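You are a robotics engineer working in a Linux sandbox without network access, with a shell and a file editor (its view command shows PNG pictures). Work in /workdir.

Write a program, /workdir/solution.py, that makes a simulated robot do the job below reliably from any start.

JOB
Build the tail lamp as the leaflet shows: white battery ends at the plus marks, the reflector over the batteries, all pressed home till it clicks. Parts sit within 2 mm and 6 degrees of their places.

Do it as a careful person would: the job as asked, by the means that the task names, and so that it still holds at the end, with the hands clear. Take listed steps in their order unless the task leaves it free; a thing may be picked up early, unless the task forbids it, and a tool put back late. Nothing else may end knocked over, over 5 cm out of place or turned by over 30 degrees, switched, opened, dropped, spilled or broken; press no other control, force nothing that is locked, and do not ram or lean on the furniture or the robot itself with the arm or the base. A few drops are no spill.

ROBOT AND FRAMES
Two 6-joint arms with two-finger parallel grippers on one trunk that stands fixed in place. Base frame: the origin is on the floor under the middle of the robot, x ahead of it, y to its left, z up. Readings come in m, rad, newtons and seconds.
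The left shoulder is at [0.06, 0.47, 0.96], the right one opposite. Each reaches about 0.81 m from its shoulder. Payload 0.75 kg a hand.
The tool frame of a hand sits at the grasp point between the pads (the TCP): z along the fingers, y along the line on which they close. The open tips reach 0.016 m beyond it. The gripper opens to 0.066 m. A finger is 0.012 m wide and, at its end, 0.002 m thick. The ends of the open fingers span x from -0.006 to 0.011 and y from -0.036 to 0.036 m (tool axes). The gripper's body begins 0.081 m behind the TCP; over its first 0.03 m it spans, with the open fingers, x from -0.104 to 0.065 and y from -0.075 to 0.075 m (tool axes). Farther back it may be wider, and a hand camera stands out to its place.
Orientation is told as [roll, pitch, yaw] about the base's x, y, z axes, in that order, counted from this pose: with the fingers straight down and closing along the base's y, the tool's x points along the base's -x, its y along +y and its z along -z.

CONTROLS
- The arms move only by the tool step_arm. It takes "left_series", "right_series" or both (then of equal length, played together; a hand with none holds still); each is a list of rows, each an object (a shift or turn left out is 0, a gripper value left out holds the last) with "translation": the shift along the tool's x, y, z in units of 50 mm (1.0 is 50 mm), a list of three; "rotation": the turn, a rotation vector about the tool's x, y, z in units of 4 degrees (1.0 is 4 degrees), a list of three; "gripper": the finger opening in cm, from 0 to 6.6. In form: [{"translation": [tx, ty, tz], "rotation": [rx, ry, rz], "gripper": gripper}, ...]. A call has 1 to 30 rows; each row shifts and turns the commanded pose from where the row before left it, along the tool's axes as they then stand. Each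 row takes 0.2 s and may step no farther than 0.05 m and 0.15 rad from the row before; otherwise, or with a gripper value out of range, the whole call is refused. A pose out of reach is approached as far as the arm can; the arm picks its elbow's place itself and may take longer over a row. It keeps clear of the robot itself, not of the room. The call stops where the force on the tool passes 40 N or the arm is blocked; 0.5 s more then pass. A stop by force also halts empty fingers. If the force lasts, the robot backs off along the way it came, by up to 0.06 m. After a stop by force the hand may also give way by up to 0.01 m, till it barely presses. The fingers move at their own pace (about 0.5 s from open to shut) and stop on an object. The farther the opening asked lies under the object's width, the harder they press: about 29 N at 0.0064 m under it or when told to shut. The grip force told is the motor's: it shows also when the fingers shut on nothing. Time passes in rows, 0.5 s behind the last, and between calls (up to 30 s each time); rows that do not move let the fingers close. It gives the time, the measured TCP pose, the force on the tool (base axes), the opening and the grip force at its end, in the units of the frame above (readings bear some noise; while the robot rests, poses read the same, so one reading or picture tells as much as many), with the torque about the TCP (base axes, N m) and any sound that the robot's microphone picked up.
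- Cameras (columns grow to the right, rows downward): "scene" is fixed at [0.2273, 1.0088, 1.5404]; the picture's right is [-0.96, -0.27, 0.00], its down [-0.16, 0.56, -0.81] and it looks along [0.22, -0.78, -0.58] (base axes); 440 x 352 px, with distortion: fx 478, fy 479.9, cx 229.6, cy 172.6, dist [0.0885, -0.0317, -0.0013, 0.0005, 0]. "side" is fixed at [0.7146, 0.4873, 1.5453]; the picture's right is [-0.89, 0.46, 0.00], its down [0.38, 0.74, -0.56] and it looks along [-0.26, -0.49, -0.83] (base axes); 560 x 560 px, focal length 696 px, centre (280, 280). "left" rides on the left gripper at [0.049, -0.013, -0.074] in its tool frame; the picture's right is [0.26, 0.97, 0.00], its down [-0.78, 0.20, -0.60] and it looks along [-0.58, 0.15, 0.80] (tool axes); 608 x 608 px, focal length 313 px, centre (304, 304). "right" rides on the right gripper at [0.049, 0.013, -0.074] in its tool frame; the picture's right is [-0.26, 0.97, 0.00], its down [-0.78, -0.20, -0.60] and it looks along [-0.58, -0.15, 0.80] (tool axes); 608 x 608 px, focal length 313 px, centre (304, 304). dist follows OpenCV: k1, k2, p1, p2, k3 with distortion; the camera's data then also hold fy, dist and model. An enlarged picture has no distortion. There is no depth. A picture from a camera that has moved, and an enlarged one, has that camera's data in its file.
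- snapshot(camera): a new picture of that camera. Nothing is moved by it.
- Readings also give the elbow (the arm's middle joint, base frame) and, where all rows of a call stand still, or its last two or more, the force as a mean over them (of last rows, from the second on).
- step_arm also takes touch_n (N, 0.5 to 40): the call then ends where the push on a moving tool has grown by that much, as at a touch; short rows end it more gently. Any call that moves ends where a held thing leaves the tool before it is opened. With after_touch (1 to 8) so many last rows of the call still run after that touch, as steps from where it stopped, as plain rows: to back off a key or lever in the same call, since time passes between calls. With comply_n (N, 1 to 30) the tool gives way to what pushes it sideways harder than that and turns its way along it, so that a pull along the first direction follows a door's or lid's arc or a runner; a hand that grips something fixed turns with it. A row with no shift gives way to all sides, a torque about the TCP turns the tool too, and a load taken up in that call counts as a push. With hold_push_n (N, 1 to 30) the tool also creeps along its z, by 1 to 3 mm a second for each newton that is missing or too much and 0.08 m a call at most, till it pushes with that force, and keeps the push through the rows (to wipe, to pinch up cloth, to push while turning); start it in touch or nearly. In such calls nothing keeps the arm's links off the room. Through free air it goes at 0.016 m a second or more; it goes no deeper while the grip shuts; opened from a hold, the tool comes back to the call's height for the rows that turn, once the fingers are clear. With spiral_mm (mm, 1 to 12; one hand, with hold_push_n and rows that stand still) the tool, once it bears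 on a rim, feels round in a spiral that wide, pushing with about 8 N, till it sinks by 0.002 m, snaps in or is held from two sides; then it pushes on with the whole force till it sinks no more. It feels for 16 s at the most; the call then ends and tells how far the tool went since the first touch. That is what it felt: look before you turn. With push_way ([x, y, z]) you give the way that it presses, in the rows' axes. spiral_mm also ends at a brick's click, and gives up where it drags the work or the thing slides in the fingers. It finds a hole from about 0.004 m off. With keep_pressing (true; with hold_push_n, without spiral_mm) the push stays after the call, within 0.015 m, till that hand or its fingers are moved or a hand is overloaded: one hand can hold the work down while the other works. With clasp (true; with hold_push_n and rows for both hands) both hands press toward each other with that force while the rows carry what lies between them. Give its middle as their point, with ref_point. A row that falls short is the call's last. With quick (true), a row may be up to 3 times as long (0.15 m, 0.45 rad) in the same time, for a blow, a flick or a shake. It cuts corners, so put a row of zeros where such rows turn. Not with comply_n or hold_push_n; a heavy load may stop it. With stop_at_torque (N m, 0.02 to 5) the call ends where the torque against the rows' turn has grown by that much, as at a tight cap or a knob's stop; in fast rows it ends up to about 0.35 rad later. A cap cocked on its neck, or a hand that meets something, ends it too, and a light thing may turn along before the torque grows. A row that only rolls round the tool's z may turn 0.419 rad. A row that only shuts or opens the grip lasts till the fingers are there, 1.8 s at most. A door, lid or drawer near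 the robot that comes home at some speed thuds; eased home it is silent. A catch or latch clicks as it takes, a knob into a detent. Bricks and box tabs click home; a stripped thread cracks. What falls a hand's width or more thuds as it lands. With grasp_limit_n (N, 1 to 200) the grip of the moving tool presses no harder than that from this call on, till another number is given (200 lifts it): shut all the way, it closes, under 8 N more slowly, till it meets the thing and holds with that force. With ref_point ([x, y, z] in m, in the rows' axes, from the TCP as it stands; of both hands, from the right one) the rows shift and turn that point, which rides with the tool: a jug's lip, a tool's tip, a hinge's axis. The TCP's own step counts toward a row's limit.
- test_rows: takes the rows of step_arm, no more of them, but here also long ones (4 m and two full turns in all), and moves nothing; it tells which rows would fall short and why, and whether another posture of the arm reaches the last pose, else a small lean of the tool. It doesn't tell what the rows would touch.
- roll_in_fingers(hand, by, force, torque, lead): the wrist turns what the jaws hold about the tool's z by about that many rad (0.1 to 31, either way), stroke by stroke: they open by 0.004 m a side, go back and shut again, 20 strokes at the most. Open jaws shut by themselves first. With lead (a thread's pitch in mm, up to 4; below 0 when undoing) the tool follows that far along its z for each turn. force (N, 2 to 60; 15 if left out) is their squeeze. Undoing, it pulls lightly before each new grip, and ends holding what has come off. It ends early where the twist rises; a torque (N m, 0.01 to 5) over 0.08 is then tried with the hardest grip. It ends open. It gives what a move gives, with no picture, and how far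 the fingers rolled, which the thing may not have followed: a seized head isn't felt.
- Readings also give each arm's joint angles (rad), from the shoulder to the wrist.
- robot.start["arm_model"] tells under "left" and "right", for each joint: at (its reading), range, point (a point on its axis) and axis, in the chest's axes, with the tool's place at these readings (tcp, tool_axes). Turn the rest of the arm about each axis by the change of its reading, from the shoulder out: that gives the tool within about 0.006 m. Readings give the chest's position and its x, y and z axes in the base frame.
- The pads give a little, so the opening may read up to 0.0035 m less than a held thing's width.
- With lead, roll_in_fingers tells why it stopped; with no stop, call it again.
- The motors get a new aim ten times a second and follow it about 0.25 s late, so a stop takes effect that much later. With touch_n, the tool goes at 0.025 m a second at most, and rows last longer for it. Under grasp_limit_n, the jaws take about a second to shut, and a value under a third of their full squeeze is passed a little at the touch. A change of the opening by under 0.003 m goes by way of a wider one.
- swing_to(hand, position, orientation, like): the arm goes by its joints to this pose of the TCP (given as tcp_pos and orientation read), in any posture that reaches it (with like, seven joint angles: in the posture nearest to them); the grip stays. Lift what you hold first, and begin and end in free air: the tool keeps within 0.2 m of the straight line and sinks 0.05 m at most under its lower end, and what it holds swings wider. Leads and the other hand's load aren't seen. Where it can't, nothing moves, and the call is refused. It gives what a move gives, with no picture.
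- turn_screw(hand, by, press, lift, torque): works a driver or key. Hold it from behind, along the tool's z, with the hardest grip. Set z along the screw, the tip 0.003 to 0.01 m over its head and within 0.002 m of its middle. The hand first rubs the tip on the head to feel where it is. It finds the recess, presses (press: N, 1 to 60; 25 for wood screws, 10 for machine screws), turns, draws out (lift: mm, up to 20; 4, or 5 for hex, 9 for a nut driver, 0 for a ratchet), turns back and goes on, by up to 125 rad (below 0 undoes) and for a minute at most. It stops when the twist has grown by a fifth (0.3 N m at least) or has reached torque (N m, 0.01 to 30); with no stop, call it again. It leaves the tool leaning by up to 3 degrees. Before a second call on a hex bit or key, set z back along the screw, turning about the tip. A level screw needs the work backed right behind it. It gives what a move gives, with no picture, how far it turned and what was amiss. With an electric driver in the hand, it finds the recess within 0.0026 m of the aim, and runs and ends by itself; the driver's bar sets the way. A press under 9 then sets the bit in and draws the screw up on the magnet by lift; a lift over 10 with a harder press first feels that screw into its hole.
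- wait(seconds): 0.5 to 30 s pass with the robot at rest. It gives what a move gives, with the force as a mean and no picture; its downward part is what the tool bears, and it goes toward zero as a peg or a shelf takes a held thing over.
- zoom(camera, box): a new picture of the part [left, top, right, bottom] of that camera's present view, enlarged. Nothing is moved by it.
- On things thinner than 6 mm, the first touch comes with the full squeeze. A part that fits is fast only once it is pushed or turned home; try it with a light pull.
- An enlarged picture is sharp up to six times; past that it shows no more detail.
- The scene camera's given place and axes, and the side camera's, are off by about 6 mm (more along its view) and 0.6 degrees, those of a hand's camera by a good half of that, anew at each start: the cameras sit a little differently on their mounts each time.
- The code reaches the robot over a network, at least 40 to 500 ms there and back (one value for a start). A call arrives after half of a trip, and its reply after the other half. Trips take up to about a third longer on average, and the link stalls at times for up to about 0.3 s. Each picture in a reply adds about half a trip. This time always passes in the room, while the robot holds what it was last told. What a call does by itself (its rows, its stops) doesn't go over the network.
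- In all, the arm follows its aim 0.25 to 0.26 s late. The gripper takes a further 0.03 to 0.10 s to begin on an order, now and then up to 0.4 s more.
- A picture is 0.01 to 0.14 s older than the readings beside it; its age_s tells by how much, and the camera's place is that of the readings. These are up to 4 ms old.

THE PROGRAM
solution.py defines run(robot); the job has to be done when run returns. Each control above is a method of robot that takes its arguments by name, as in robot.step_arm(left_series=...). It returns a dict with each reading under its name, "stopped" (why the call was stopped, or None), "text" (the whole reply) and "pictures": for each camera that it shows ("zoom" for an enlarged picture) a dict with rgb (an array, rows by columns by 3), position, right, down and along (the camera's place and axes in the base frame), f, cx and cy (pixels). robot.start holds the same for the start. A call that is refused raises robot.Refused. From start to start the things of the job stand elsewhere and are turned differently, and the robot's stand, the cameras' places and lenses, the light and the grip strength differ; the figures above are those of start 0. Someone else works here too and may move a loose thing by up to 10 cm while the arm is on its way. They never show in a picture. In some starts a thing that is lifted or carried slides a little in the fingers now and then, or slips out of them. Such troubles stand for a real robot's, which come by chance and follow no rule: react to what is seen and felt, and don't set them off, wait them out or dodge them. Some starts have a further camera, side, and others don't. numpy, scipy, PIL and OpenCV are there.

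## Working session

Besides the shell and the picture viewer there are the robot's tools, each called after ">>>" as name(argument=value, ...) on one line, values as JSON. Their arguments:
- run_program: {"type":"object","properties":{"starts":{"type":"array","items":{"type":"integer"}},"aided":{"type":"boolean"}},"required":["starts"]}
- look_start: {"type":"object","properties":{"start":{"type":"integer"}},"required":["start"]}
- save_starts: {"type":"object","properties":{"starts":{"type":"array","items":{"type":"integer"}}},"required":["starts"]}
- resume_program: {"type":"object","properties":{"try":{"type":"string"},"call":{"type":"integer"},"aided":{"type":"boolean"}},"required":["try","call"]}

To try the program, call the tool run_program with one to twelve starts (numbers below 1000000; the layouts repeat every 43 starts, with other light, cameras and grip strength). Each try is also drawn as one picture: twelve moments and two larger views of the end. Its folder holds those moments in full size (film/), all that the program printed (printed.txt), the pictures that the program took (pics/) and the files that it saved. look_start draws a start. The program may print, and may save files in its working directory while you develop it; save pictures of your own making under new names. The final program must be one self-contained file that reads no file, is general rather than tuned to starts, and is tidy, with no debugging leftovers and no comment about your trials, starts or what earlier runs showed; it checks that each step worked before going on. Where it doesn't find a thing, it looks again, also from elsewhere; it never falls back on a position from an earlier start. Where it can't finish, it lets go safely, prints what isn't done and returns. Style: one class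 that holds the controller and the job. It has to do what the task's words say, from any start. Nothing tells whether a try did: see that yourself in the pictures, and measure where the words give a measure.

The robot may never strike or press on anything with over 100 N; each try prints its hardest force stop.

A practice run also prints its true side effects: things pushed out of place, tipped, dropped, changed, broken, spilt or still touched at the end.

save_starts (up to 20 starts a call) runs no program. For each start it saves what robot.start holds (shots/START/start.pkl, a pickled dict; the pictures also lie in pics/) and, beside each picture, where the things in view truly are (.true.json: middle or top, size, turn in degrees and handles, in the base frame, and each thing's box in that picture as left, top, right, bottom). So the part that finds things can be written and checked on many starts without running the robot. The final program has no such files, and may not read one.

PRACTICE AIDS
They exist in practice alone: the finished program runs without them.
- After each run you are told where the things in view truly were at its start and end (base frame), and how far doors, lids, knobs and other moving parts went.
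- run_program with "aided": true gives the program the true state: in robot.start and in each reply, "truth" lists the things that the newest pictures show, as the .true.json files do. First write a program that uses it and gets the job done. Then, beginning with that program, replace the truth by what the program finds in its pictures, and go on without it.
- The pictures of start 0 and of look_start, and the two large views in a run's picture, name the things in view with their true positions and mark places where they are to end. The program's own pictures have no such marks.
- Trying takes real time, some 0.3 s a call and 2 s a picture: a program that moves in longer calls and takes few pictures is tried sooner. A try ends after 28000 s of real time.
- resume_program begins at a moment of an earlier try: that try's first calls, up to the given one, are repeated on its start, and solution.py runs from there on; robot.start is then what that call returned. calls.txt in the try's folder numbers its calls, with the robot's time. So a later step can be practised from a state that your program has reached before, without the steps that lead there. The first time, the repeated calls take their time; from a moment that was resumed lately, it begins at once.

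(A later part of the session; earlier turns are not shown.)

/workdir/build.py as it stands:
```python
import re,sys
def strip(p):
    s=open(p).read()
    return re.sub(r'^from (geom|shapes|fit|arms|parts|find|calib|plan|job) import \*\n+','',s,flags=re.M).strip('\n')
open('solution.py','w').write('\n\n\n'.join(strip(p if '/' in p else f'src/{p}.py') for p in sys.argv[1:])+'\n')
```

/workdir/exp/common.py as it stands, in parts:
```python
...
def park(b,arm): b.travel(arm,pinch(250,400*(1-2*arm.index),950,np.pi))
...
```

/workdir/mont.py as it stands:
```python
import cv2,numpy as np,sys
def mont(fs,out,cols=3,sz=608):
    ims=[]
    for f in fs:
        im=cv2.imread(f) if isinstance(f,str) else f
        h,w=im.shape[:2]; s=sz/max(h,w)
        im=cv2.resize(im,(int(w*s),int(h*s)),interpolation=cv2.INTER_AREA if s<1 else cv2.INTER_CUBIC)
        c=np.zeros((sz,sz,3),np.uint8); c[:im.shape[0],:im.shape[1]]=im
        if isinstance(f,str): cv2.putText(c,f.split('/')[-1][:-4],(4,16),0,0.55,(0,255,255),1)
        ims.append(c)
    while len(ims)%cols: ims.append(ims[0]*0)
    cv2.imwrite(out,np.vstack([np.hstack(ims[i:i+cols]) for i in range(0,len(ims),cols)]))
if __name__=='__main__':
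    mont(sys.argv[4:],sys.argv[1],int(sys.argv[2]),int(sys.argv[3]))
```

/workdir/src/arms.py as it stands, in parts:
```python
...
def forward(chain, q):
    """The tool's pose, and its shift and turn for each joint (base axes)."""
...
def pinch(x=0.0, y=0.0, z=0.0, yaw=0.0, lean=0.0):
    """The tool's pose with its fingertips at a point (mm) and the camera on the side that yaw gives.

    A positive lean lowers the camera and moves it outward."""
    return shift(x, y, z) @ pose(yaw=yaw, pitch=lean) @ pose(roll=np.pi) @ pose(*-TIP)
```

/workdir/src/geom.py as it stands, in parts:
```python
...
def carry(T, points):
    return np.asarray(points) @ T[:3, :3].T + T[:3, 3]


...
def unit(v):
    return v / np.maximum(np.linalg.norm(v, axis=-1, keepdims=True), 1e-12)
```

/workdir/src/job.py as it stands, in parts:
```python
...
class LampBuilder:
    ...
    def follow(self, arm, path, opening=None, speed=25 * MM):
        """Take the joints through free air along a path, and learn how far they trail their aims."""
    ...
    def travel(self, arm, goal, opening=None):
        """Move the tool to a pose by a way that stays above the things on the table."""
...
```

```bash
cd /workdir; cut -c1-200 runs/012_start16/printed.txt | sed -n '/== battery/,/== reflector/p' | grep -v -e ' far ' -e ' near ' | tail -n +16| head -100; python3 mont.py v/a.png 6 320 $(ls runs/012_start16/d*.jpg | tail -n +15 | grep -v -e see -e held)
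```

```text
===== battery 6 180
  down [ 0.25  1.03 -0.48  0.21 -0.07 -0.4 ] [ 0.25  1.03 -0.48  0.21 -0.07 -0.4 ] True
  width 0.0128 33.2
  held 0.49 108 [ 0.04 -0.08  0.26  0.    0.91 -0.38] 0.0128
  high held 0.51 110 [ 0.01  0.1  -0.03 -0.   -0.06 -0.25] base 0.44 583 [-0.11  0.31  0.06  0.07 -0.09  0.05]
  low held 0.50 110 [ 0.13 -0.03 -0.18 -0.   -0.17  0.08] base 0.44 593 [-0.49  0.23  0.14 -0.14  0.15  0.  ] 
      miss [ 2.87 -2.69  6.76  0.08 -0.47  0.05] 31.80000000000001
  low held 0.55 109 [-0.06 -0.03 -0.11 -0.   -0.84  0.02] base 0.44 687 [ 0.09  0.06 -0.06 -0.07  0.01  0.04] 
      miss [ 0.04 -0.29 -1.34  0.52 -0.86  0.01] 5.899999999999977
  in [ 2.75 -3.65  5.29 -0.56 -0.98 -0.16] [-0.4 -0.8  5.9] held 0.54 110 [ 0.14 -0.02 -0.21  0.   -0.34  0.01] base 0.16 644 [ 0.69 -1.09  0.59 -0.09 -1.02 -0.37] 
      miss [ 2.64 -2.74  4.84 -0.47 -0.31  0.23]
    >>> press 5 snap None
      miss 5 [ 2.4  -2.57  0.07 -0.63 -0.08  0.4 ] [3.1 3.7 6.4] 0.0128
      miss 12 [ 2.4  -2.68 -0.83 -0.82  0.57  0.59] [-4.3 -5.2 16.6] 0.0128
      miss 22 [ 2.17 -3.01 -2.64 -1.51  1.3   1.1 ] [ 3.8  8.3 23.8] 0.0131
  pressed held 0.53 108 [ 0.29 -0.05  1.79 -0.   -1.52 -0.36] base 0.17 694 [-0.14 -0.43 -0.14 -0.07 -0.03  0.1 ] [ 2.62 -2.56 -0.72 -1.43 -0.2   0.66]
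  after [('lamp base', [0.335, 0.07, 0.749], [0.74, 0.758], 0), ('green battery', [0.33, 0.044, 0.754], [0.746, 0.762], 7), ('green battery', [0.355, 0.052, 0.754], [0.746, 0.762], 7)]
===== circuit board 0 180
  down [-0.05  0.57 -1.33  0.22  0.02 -0.15] [-1.62  0.5  -0.35  0.15  0.41 -0.02] True
  width 0.0371 33.0
  held 0.56 338 [ 0.01  0.11  0.15 -0.31 -0.24 -0.09] 0.0371
  high held 0.49 338 [-0.02  0.04 -0.08  0.05  0.35  0.05] base 0.11 458 [-2.45 -0.45  1.34 -0.25 -0.2  -1.2 ]
  low held 0.49 338 [-0.09 -0.05  0.15 -0.09  0.08 -0.  ] base 0.10 398 [ 0.32 -0.15  0.18 -0.12 -0.02 -0.2 ] 
      miss [-0.3   0.21  1.25  0.32  0.16  0.07] 0.0
  in [-1.12  0.03  4.18 -0.25  0.22 -0.16] [-0.8  3.5 10.9] held 0.46 338 [-0.02 -0.01  0.06 -0.04 -0.05 -0.03] base 0.12 412 [ 0.43 -0.25  0.19 -0.31 -0.18 -0.08] 
      miss [-1.53  0.22  3.97  0.02  0.35 -0.11]
      miss 5 [-2.27 -0.03  3.68 -0.18  0.47 -0.15] [ 0.4 -0.7  9.8] 0.0371
      miss 12 [-1.81  0.44  0.76 -0.09  0.26 -0.16] [-0.9  0.2 12.2] 0.0371
      miss 22 [-1.37  0.43  0.24 -0.08  0.15 -0.16] [-0.3  0.2 24.9] 0.0371
  pressed held 0.38 338 [ 0.89 -0.02  2.36 -0.44  2.01 -0.04] base 0.12 417 [-0.43 -0.18 -0.09 -0.22  0.02  0.05] [-0.05  0.51  2.7  -0.29  2.15 -0.25]
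  after [('lamp base', [0.336, 0.069, 0.749], [0.74, 0.758], 0), ('circuit board', [0.321, 0.093, 0.76], [0.752, 0.768], 10)]
===== mirror block 0 180
  down [-0.04  0.49 -0.33  0.03  0.07  0.01] [-0.04  0.49 -0.33  0.03  0.07  0.01] True
  width 0.0364 32.8
  held 0.53 211 [-0.32  0.05  0.47 -0.24  0.42 -0.13] 0.0364
  high held 0.60 211 [-0.11 -0.04  0.14  0.04 -0.1  -0.  ] base 0.21 708 [-1.3   0.56  4.27  0.51  0.41 -0.53]
  low held 0.64 211 [-0.05  0.01  0.05 -0.02  0.12  0.  ] base 0.20 663 [ 0.05 -0.13  0.46  0.08  0.01  0.02] 
      miss [ 0.14  0.23 -0.35 -0.13  0.26 -0.1 ] 1.900000000000034
  in [ 1.56 -1.19 -1.05  0.05 -0.22  0.13] [-4.4  6.6  1.2] held 0.63 211 [ 0.19 -0.01 -0.15 -0.07 -0.49 -0.02] base 0.18 626 [ 1.45 -0.87  0.11 -0.03  0.14 -0.03] 
      miss [ 0.27 -0.31 -1.21  0.01 -0.84  0.14]
      miss 5 [-0.53 -0.6  -2.   -0.07 -0.63  0.23] [ 0.6 -0.8  8.4] 0.0364
      miss 12 [-0.02 -0.57 -2.28 -0.1  -0.75  0.36] [ 0.7  0.1 15.9] 0.0364
      miss 22 [ 2.06 -0.33 -5.1  -0.05 -1.14  0.45] [ 2.  -1.7 22.3] 0.0364
  pressed held 0.26 210 [ 0.48 -0.15 -1.05 -0.2   0.73  0.2 ] base 0.18 634 [ 0.74 -0.3  -0.87 -0.18  0.17  0.29] [ 1.79 -0.39 -5.15 -0.08 -0.58  0.36]
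  after [('lamp base', [0.336, 0.068, 0.749], [0.74, 0.758], 0), ('mirror block', [0.319, 0.102, 0.76], [0.753, 0.767], 10)]
===== seal 0 0
  down [ 0.11  0.05 -0.33  0.12  0.04  0.19] [ 0.11  0.05 -0.33  0.12  0.04  0.19] True
  width 0.0571 32.9
  held 0.57 634 [ 0.23 -0.07  0.93  0.39  0.07  0.14] 0.0571
  high held 0.56 634 [ 0.    0.1   0.09 -0.04 -0.05 -0.02] base 0.23 1318 [-0.53 -0.2   2.74  0.76  1.16  0.48]
  low held 0.60 634 [-0.03  0.01 -0.06 -0.09 -0.02  0.01] base 0.22 1274 [ 0.54  1.61  0.2  -0.16  0.21 -1.22] 
      miss [-0.38 -1.73  0.58  0.02 -0.17  1.16] 11.699999999999989
  low held 0.60 634 [-0.    0.    0.02 -0.05  0.01  0.02] base 0.23 1255 [ 1.36  0.68 -0.87  0.19  0.87 -0.25] 
      miss [-1.38 -0.79  1.07  0.24 -1.27  0.31] 9.899999999999977
  low held 0.62 634 [-0.01  0.01 -0.01 -0.08 -0.01  0.01] base 0.22 1282 [-0.85  0.77  0.47 -0.03 -0.14 -0.79] 
      miss [ 0.77 -0.67 -0.22  0.04 -0.09  0.88] 13.5
  low held 0.62 634 [-0.02 -0.01 -0.01  0.14 -0.   -0.05] base 0.14 1181 [ 1.66  0.25  1.    0.38  0.29 -1.33] 
      miss [-1.15 -1.31 -0.88  0.02 -1.27  1.06] 34.39999999999998
  low held 0.60 634 [ 0.05  0.02 -0.   -0.04  0.    0.02] base 0.22 1240 [ 1.06  1.58 -1.2   0.11  0.78  0.87] 
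      miss [-0.08 -0.8   1.69  0.28 -2.03 -0.88] 36.60000000000002
  low held 0.60 634 [-0.04 -0.    0.   -0.02 -0.01 -0.01] base 0.27 1263 [-0.26  0.13 -0.04 -0.05  0.2   0.13] 
      miss [ 0.28 -0.18 -0.3  -0.16 -0.44 -0.01] 7.2000000000000455
  in [-2.   -1.27  4.71 -0.14  0.31  0.07] [-1.8  2.  10.3] held 0.62 632 [ 0.07  0.01  0.08 -0.27 -1.57  0.02] base 0.29 1159 [-1.4  -1.13  0.18 -0.03  0.24 -0.08] 
      miss [-0.57 -0.14  4.61 -0.38 -1.5   0.17]
      miss 5 [-0.87 -0.4   4.46 -0.43 -1.43 -0.03] [-2.2  1.3  8.5] 0.0571
      miss 12 [-0.61 -0.77  4.1  -0.62 -1.47 -0.22] [-0.7 -0.4 14.6] 0.0571
      miss 22 [-0.18 -1.46  3.07 -1.01 -1.48 -0.76] [ 1.3 -1.7 22. ] 0.0571
  pressed held 0.61 631 [-0.02 -0.04  0.34 -0.65 -0.19 -0.03] base 0.27 1268 [-0.29 -0.93 -0.02 -0.3   0.41 -0.09] [ 0.03 -0.6   3.42 -1.36 -2.07 -0.71]
  after [('lamp base', [0.334, 0.069, 0.749], [0.74, 0.758], 0), ('white seal', [0.328, 0.069, 0.752], [0.744, 0.76], 7)]
===== lens 25 180
  down [-1.42  0.75 -4.18 -0.03  0.37  0.08] [ 0.8   0.57  0.6   0.3  -0.38  0.23] True
  width 0.057 33.0
  held 0.5 654 [ 0.54  0.32  0.64  0.39 -0.16  0.08] 0.057
  high held 0.47 655 [-0.05 -0.08  0.04 -0.13 -0.01 -0.07] base 0.18 98 [-1.55 -1.59 -1.12 -0.18 -0.32 -0.32]
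  low held 0.46 653 [ 0.05 -0.02 -0.02 -0.14 -0.01  0.02] base 0.47 97 [ 0.52  0.87  0.29 -0.27  0.14  1.36] 
      miss [-0.64 -0.76  0.25  0.33  0.37 -1.31] 31.399999999999977
  low held 0.47 655 [-0.    0.01 -0.01  0.04  0.   -0.01] base 0.49 93 [-0.11 -0.1   0.06 -0.03  0.2   0.2 ] 
      miss [-0.05  0.29 -1.13  0.1   0.3  -0.18] 16.100000000000023
  in [ 0.3  -0.11  2.29 -0.07  0.19 -0.  ] [-7.7 11.2  6.3] held 0.48 654 [-0.01 -0.04  0.06 -0.17 -0.03  0.01] base 0.16 96 [-0.05  0.03  0.09 -0.08  0.18  0.44] 
      miss [ 0.31 -0.2   2.26 -0.15 -0.02 -0.43]
      miss 5 [-0.08 -0.33  1.2  -0.21  0.12 -0.47] [ 3.4 -5.6  8.3] 0.057
      miss 12 [-0.19 -0.43  1.08 -0.22  0.34 -0.47] [ 3.9 -7.2 16.6] 0.057
      miss 22 [-1.05  0.23 -0.53  0.31  0.97  0.35] [ 1.9 -1.3 26.7] 0.0571
  pressed held 0.48 658 [ 0.65 -0.67  1.05 -1.98 -1.99 -0.13] base 0.17 25 [-0.26  0.   -0.03 -0.03 -0.01  0.15] [-0.12 -0.45  0.54 -1.64 -1.02  0.09]
  after [('lamp base', [0.338, 0.07, 0.749], [0.74, 0.758], 0), ('red lens', [0.331, 0.067, 0.765], [0.747, 0.783], 10)]
===== reflector 0 0
```

View /workdir/v/a.png

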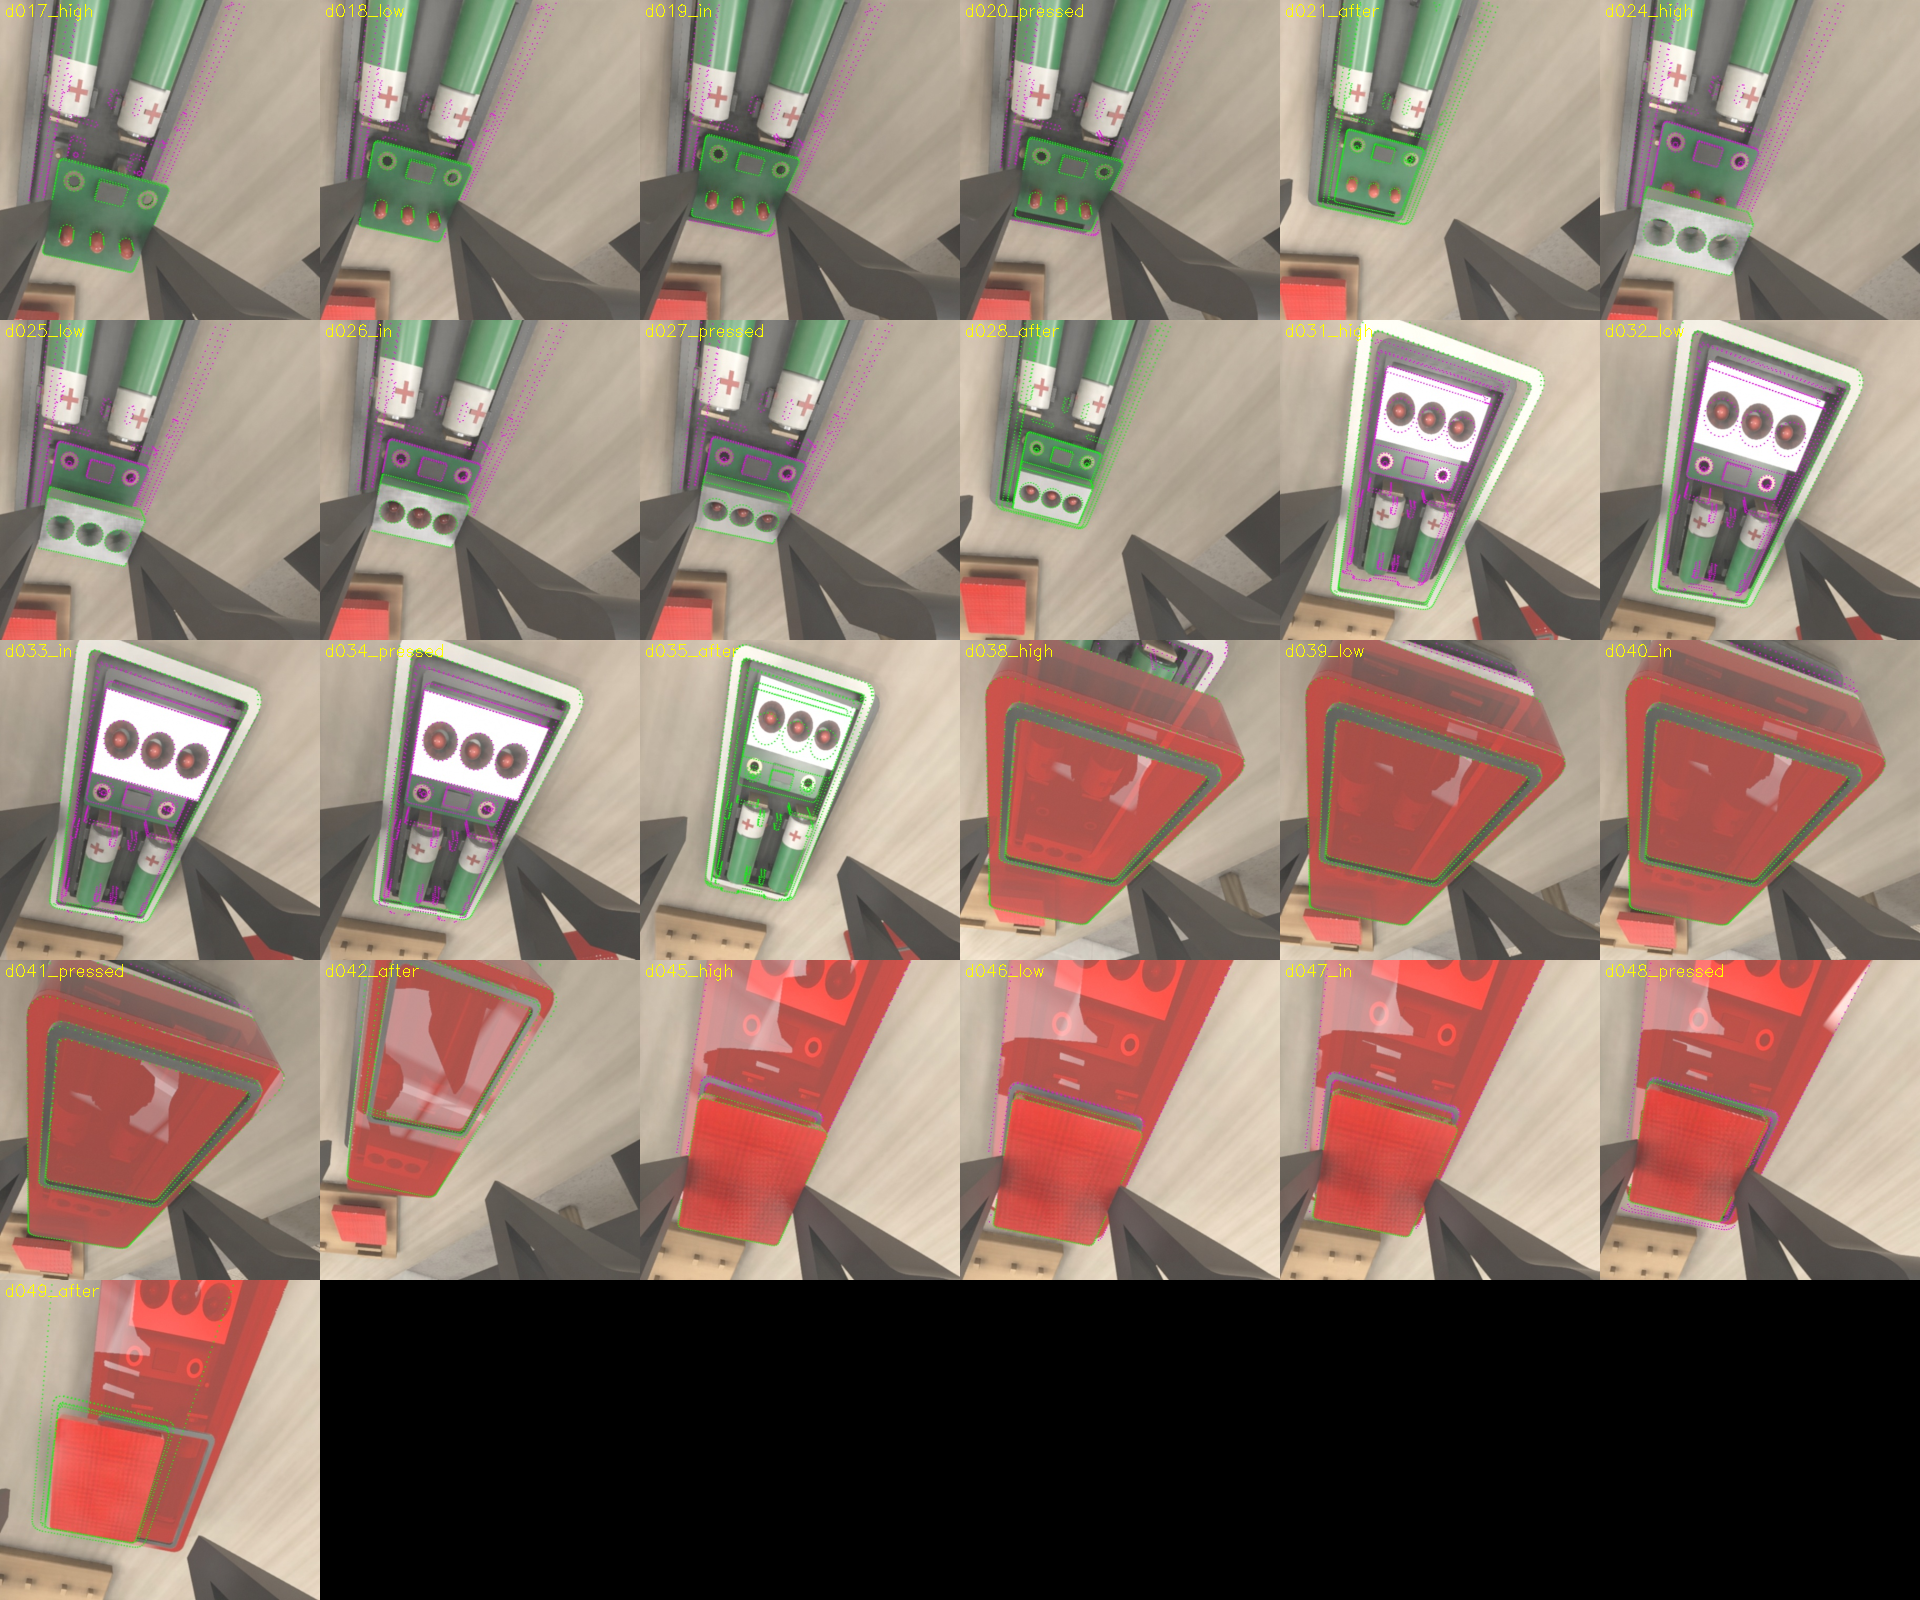

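```bash
cd /workdir; head -c 600 runs/012_start16/calls.txt; cat > exp/e5.py <<'E'
def run(robot):
    b=LampBuilder(robot); L,R=b.arms
    park(b,L); b.travel(R,pinch(330,20,850,np.pi))
    print(R.q,R.aim)
    q=R.q.copy()
    for q3 in(.7,.6,.5,.45,.4,.35,.3,.25):
        g=q.copy(); g[2]=q3; g[1]+=(q[2]-q3)/2; g[4]+=(q[2]-q3)/2
        b.follow(R,[g]); print(q3,R.q,(R.aim-R.q)*1e3,b.reply['stopped'],[l for l in b.reply['text'].split('\n') if not l.startswith(('left','right','chest','clock'))])
    b.follow(R,[q])
    T=forward(R.chain,R.aim)[0]; d=T[:3,3]-R.chain.shoulder; d[2]=0; d=T[:3,:3].T@unit(d)
    print(np.linalg.norm(carry(T,R.chain.wrist)-R.chain.shoulder),R.chain.lengths.sum())
    print(robot.test_rows(right_series=[{'translation':list(d*.003/.05)}]*25)['text'])
E
python3 build.py geom shapes fit arms parts calib job exp/common.py exp/e5.py
```

```text
1 3.7 s step_arm
2 8.3 s step_arm
3 8.6 s snapshot
4 10.0 s snapshot
5 18.2 s step_arm
6 20.6 s step_arm
7 20.9 s zoom
8 33.7 s step_arm
9 37.3 s step_arm
10 37.7 s zoom
11 46.3 s step_arm
12 50.3 s step_arm
13 50.6 s zoom
14 58.7 s step_arm
15 63.2 s step_arm
16 63.4 s zoom
17 71.1 s step_arm
18 71.4 s zoom
19 79.7 s step_arm
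20 85.3 s step_arm
21 85.6 s zoom
22 92.2 s step_arm
23 98.3 s step_arm
24 98.6 s zoom
25 106.3 s step_arm
26 106.6 s zoom
27 114.5 s step_arm
28 114.8 s zoom
29 122.4 s step_arm
30 122.6 s zoom
31 125.2 s step_arm
32 127.4 s step_arm
33 127.7 s zoom
34 129.5 s step_arm
```

>>> run_program(starts=[16], aided=true)

```text
start 16: the program ran to its end; ended at 21 s after 12 calls; force stops 0; side effects: none; picture: runs/013_start16/film.png
truly, at the start (base frame, m): lamp base middle [0.326, 0.064, 0.749], turned 109.0 degrees; mirror block middle [0.469, 0.212, 0.745], turned -13.0 degrees; white seal middle [0.367, 0.263, 0.759], turned -62.0 degrees; green battery middle [0.322, -0.076, 0.757], turned -77.0 degrees; green battery middle [0.366, -0.066, 0.757], turned 103.0 degrees; circuit board middle [0.277, 0.253, 0.763], turned -62.0 degrees; red lens middle [0.502, -0.019, 0.753], turned -41.0 degrees; red reflector middle [0.307, 0.197, 0.761], turned -62.0 degrees; ribbed board middle [0.344, -0.071, 0.748], turned -77.0 degrees; dome nut middle [0.526, 0.433, 0.756], turned -90.0 degrees; ribbed board middle [0.335, 0.246, 0.749], turned -62.0 degrees; amber reflector middle [0.63, 0.433, 0.78], turned 0.0 degrees; pedal end plate middle [0.576, 0.465, 0.759], turned -90.0 degrees; dome nut middle [0.526, 0.497, 0.756], turned -90.0 degrees; peg board middle [0.608, 0.465, 0.752], turned -90.0 degrees; amber reflector middle [0.63, 0.497, 0.78], turned 0.0 degrees
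truly, at the end (base frame, m): lamp base middle [0.326, 0.064, 0.749], turned 109.0 degrees; mirror block middle [0.469, 0.212, 0.745], turned -13.0 degrees; white seal middle [0.367, 0.263, 0.759], turned -62.0 degrees; green battery middle [0.322, -0.076, 0.757], turned -77.0 degrees; green battery middle [0.366, -0.066, 0.757], turned 103.0 degrees; circuit board middle [0.277, 0.253, 0.763], turned -62.0 degrees; red lens middle [0.502, -0.019, 0.753], turned -41.0 degrees; red reflector middle [0.307, 0.197, 0.761], turned -62.0 degrees; ribbed board middle [0.344, -0.071, 0.748], turned -77.0 degrees; ribbed board middle [0.335, 0.246, 0.749], turned -62.0 degrees; dome nut middle [0.526, 0.433, 0.756], turned -90.0 degrees; dome nut middle [0.526, 0.497, 0.756], turned -90.0 degrees; leaflet middle [0.699, 0.092, 0.873], turned -87.0 degrees; pedal end plate middle [0.576, 0.465, 0.759], turned -90.0 degrees; dust cap middle [0.498, 0.62, 0.75], turned -90.0 degrees; amber reflector middle [0.63, 0.433, 0.78], turned 0.0 degrees
[ 1.06  0.84  0.85 -0.    1.42  1.06] [1.06 0.84 0.86 0.   1.41 1.06]
0.7 [ 1.06  0.92  0.68 -0.    1.51  1.06] [ -1.22  -4.7   17.57  -0.14 -16.83   2.53] None []
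0.6 [ 1.06  0.97  0.59 -0.    1.56  1.06] [ -1.45  -4.45  18.07   0.29 -17.24   1.49] None []
0.5 [ 1.06  1.03  0.47 -0.    1.62  1.06] [ -1.7  -17.17  46.33   0.58 -33.23   1.96] None []
0.45 [ 1.06  1.05  0.42 -0.    1.63  1.06] [ -1.28 -17.62  45.29   1.92 -27.7    2.32] None []
0.4 [ 1.06  1.08  0.36 -0.01  1.66  1.06] [ -1.38 -25.89  59.66   4.77 -31.94   1.95] None []
0.35 [ 1.06  1.11  0.32 -0.    1.68  1.06] [ -1.3  -37.73  62.81   3.58 -28.96   2.16] None []
0.3 [ 1.06  1.14  0.24 -0.    1.73  1.06] [ -1.41 -50.71  96.78   0.81 -51.73   1.14] None []
0.25 [ 1.06  1.1   0.26 -0.    1.71  1.06] [ -0.68 -11.39  23.21   2.02 -16.55  -2.22] None []
0.5709725214075719 0.6058076842032358
right hand would fall short: row 13, 14, 15, 20, 23, 25 (row 13: the arm is stretched; short by 0.005 m and 0.0 rad; no clear posture reaches the last pose from here; it does with the tool turned by [0.524, 0.0, 0.017] rad about the base axes)
```

```bash
cd /workdir && ls && wc -l src/*.py exp/*.py && cat build.py && cat src/geom.py src/shapes.py
```

```text
Tall.pkl
Tb.pkl
Tb2.pkl
an1.py
an2.py
build.py
dev.py
exp
fing.pkl
kerr.py
kin.py
lay.py
lst.py
m_base.py
m_base2.py
m_fing.py
m_fing2.py
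m_fing3.py
m_fing4.py
m_parts.py
mont.py
pics
reach.py
rect.py
runs
shots
solution.py
src
start0
t1.py
v
   84 src/arms.py
   62 src/calib.py
  129 src/fit.py
   66 src/geom.py
  207 src/job.py
   96 src/parts.py
  102 src/shapes.py
   64 exp/common.py
   38 exp/e1.py
   28 exp/e2.py
   21 exp/e3.py
   32 exp/e4.py
   12 exp/e5.py
  941 total
import re,sys
def strip(p):
    s=open(p).read()
    return re.sub(r'^from (geom|shapes|fit|arms|parts|find|calib|plan|job) import \*\n+','',s,flags=re.M).strip('\n')
open('solution.py','w').write('\n\n\n'.join(strip(p if '/' in p else f'src/{p}.py') for p in sys.argv[1:])+'\n')
from types import SimpleNamespace

import cv2
import numpy as np
from scipy.spatial import ConvexHull
from scipy.spatial.transform import Rotation

MM = 1e-3
DEG = np.pi / 180
UP = np.array([0.0, 0.0, 1.0])


# ---------------------------------------------------------------- poses

def pose(x=0.0, y=0.0, z=0.0, yaw=0.0, pitch=0.0, roll=0.0):
    T = np.eye(4)
    T[:3, :3] = Rotation.from_euler("xyz", [roll, pitch, yaw]).as_matrix()
    T[:3, 3] = x, y, z
    return T


def shift(x=0.0, y=0.0, z=0.0):
    """A shift given in mm."""
    return pose(x * MM, y * MM, z * MM)


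def frame(axes, origin):
    T = np.eye(4)
    T[:3, :3] = Rotation.from_matrix(axes).as_matrix()
    T[:3, 3] = origin
    return T


def inv(T):
    S = np.eye(4)
    S[:3, :3] = T[:3, :3].T
    S[:3, 3] = -T[:3, :3].T @ T[:3, 3]
    return S


def carry(T, points):
    return np.asarray(points) @ T[:3, :3].T + T[:3, 3]


def twist(T):
    """The shift and the rotation vector of a pose."""
    return np.r_[T[:3, 3], Rotation.from_matrix(T[:3, :3]).as_rotvec()]


def untwist(v):
    T = np.eye(4)
    T[:3, :3] = Rotation.from_rotvec(v[3:]).as_matrix()
    T[:3, 3] = v[:3]
    return T


def yaw_of(T):
    return np.arctan2(T[1, 0], T[0, 0])


def wrap(angle):
    return (angle + np.pi) % (2 * np.pi) - np.pi


def unit(v):
    return v / np.maximum(np.linalg.norm(v, axis=-1, keepdims=True), 1e-12)
from geom import *

# ---------------------------------------------------------------- shapes (given in mm)

def outline(half_x, half_y, radius=0.0, x=0.0, y=0.0):
    """A rectangle with rounded corners, counter-clockwise."""
    points = []
    for k, (sx, sy) in enumerate([(1, 1), (-1, 1), (-1, -1), (1, -1)]):
        for a in (k + np.linspace(0, 1, 4 if radius else 1)) * np.pi / 2:
            points.append([x + sx * (half_x - radius) + radius * np.cos(a),
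                           y + sy * (half_y - radius) + radius * np.sin(a)])
    return np.array(points)


def disc(radius, x=0.0, y=0.0, count=20):
    a = np.arange(count) * 2 * np.pi / count
    radius = radius / np.cos(np.pi / count)
    return np.c_[x + radius * np.cos(a), y + radius * np.sin(a)]


def pieces(length, spacing):
    return max(1, int(round(length / spacing)))


def line(a, b, spacing=1.5):
    """Edge samples, as rows of point and direction."""
    a, b = np.asarray(a, float), np.asarray(b, float)
    n = pieces(np.linalg.norm(b - a), spacing)
    points = a + np.outer((np.arange(n) + 0.5) / n, b - a)
    return np.c_[points * MM, np.tile(unit(b - a), (n, 1))]


def loop(polygon, z, spacing=1.5):
    corners = np.c_[polygon, np.full(len(polygon), z)]
    return np.vstack([line(a, b, spacing) for a, b in zip(corners, np.roll(corners, -1, 0))])


def posts(polygon, z0, z1):
    return np.vstack([line([x, y, z0], [x, y, z1]) for x, y in polygon])


def prism(polygon, z0, z1):
    """A convex solid, as rows of outward normal and offset."""
    along = unit(np.roll(polygon, -1, 0) - polygon)
    normals = np.c_[along[:, 1], -along[:, 0], np.zeros(len(polygon))]
    sides = np.c_[normals, (normals[:, :2] * polygon).sum(1) * MM]
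    return np.vstack([sides, [0, 0, 1, z1 * MM], [0, 0, -1, -z0 * MM]])


def hull(points):
    planes = ConvexHull(np.array(points) * MM).equations
    return np.unique(np.round(planes * [1, 1, 1, -1], 6), axis=0)


def fence(outer, inner, z0, z1, x=0.0):
    """The four solids of a rectangular wall."""
    (ox, oy), (ix, iy) = outer, inner
    return ([prism(outline((ox - ix) / 2, iy, x=x + s * (ox + ix) / 2), z0, z1) for s in (1, -1)]
            + [prism(outline(ix, (oy - iy) / 2, x=x, y=s * (oy + iy) / 2), z0, z1) for s in (1, -1)])


def rod(a, b, radius):
    """A cylinder, whose outline depends on the point of view."""
    edge = line(a, b, 1.0)
    return np.c_[edge, np.full(len(edge), radius * MM)]


def shape(edges, solids, rods=()):
    return SimpleNamespace(edges=np.vstack(edges), solids=list(solids),
                           rods=np.vstack(rods) if len(rods) else np.zeros((0, 7)))


def moved(form, T):
    def lines(rows):
        return np.c_[carry(T, rows[:, :3]), rows[:, 3:6] @ T[:3, :3].T, rows[:, 6:]]

    def planes(rows):
        normals = rows[:, :3] @ T[:3, :3].T
        return np.c_[normals, rows[:, 3] + normals @ T[:3, 3]]

    return SimpleNamespace(edges=lines(form.edges), rods=lines(form.rods),
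                           solids=[planes(s) for s in form.solids])


def joined(forms):
    return shape([f.edges for f in forms], [s for f in forms for s in f.solids],
                 [f.rods for f in forms])


def hidden(points, eye, solids, margin=0.0):
    """Which points have a solid between them and the eye."""
    out = np.zeros(len(points), bool)
    rays = points - eye
    reach = 1 - 0.5 * MM / np.linalg.norm(rays, axis=1)
    for solid in solids:
        slope = rays @ solid[:, :3].T
        slope[np.abs(slope) < 1e-12] = 1e-12
        t = (solid[:, 3] + margin - solid[:, :3] @ eye) / slope
        enter = np.where(slope < 0, t, 0).max(1)
        leave = np.where(slope > 0, t, np.inf).min(1)
        out |= enter < np.minimum(leave, reach)
    return out
```

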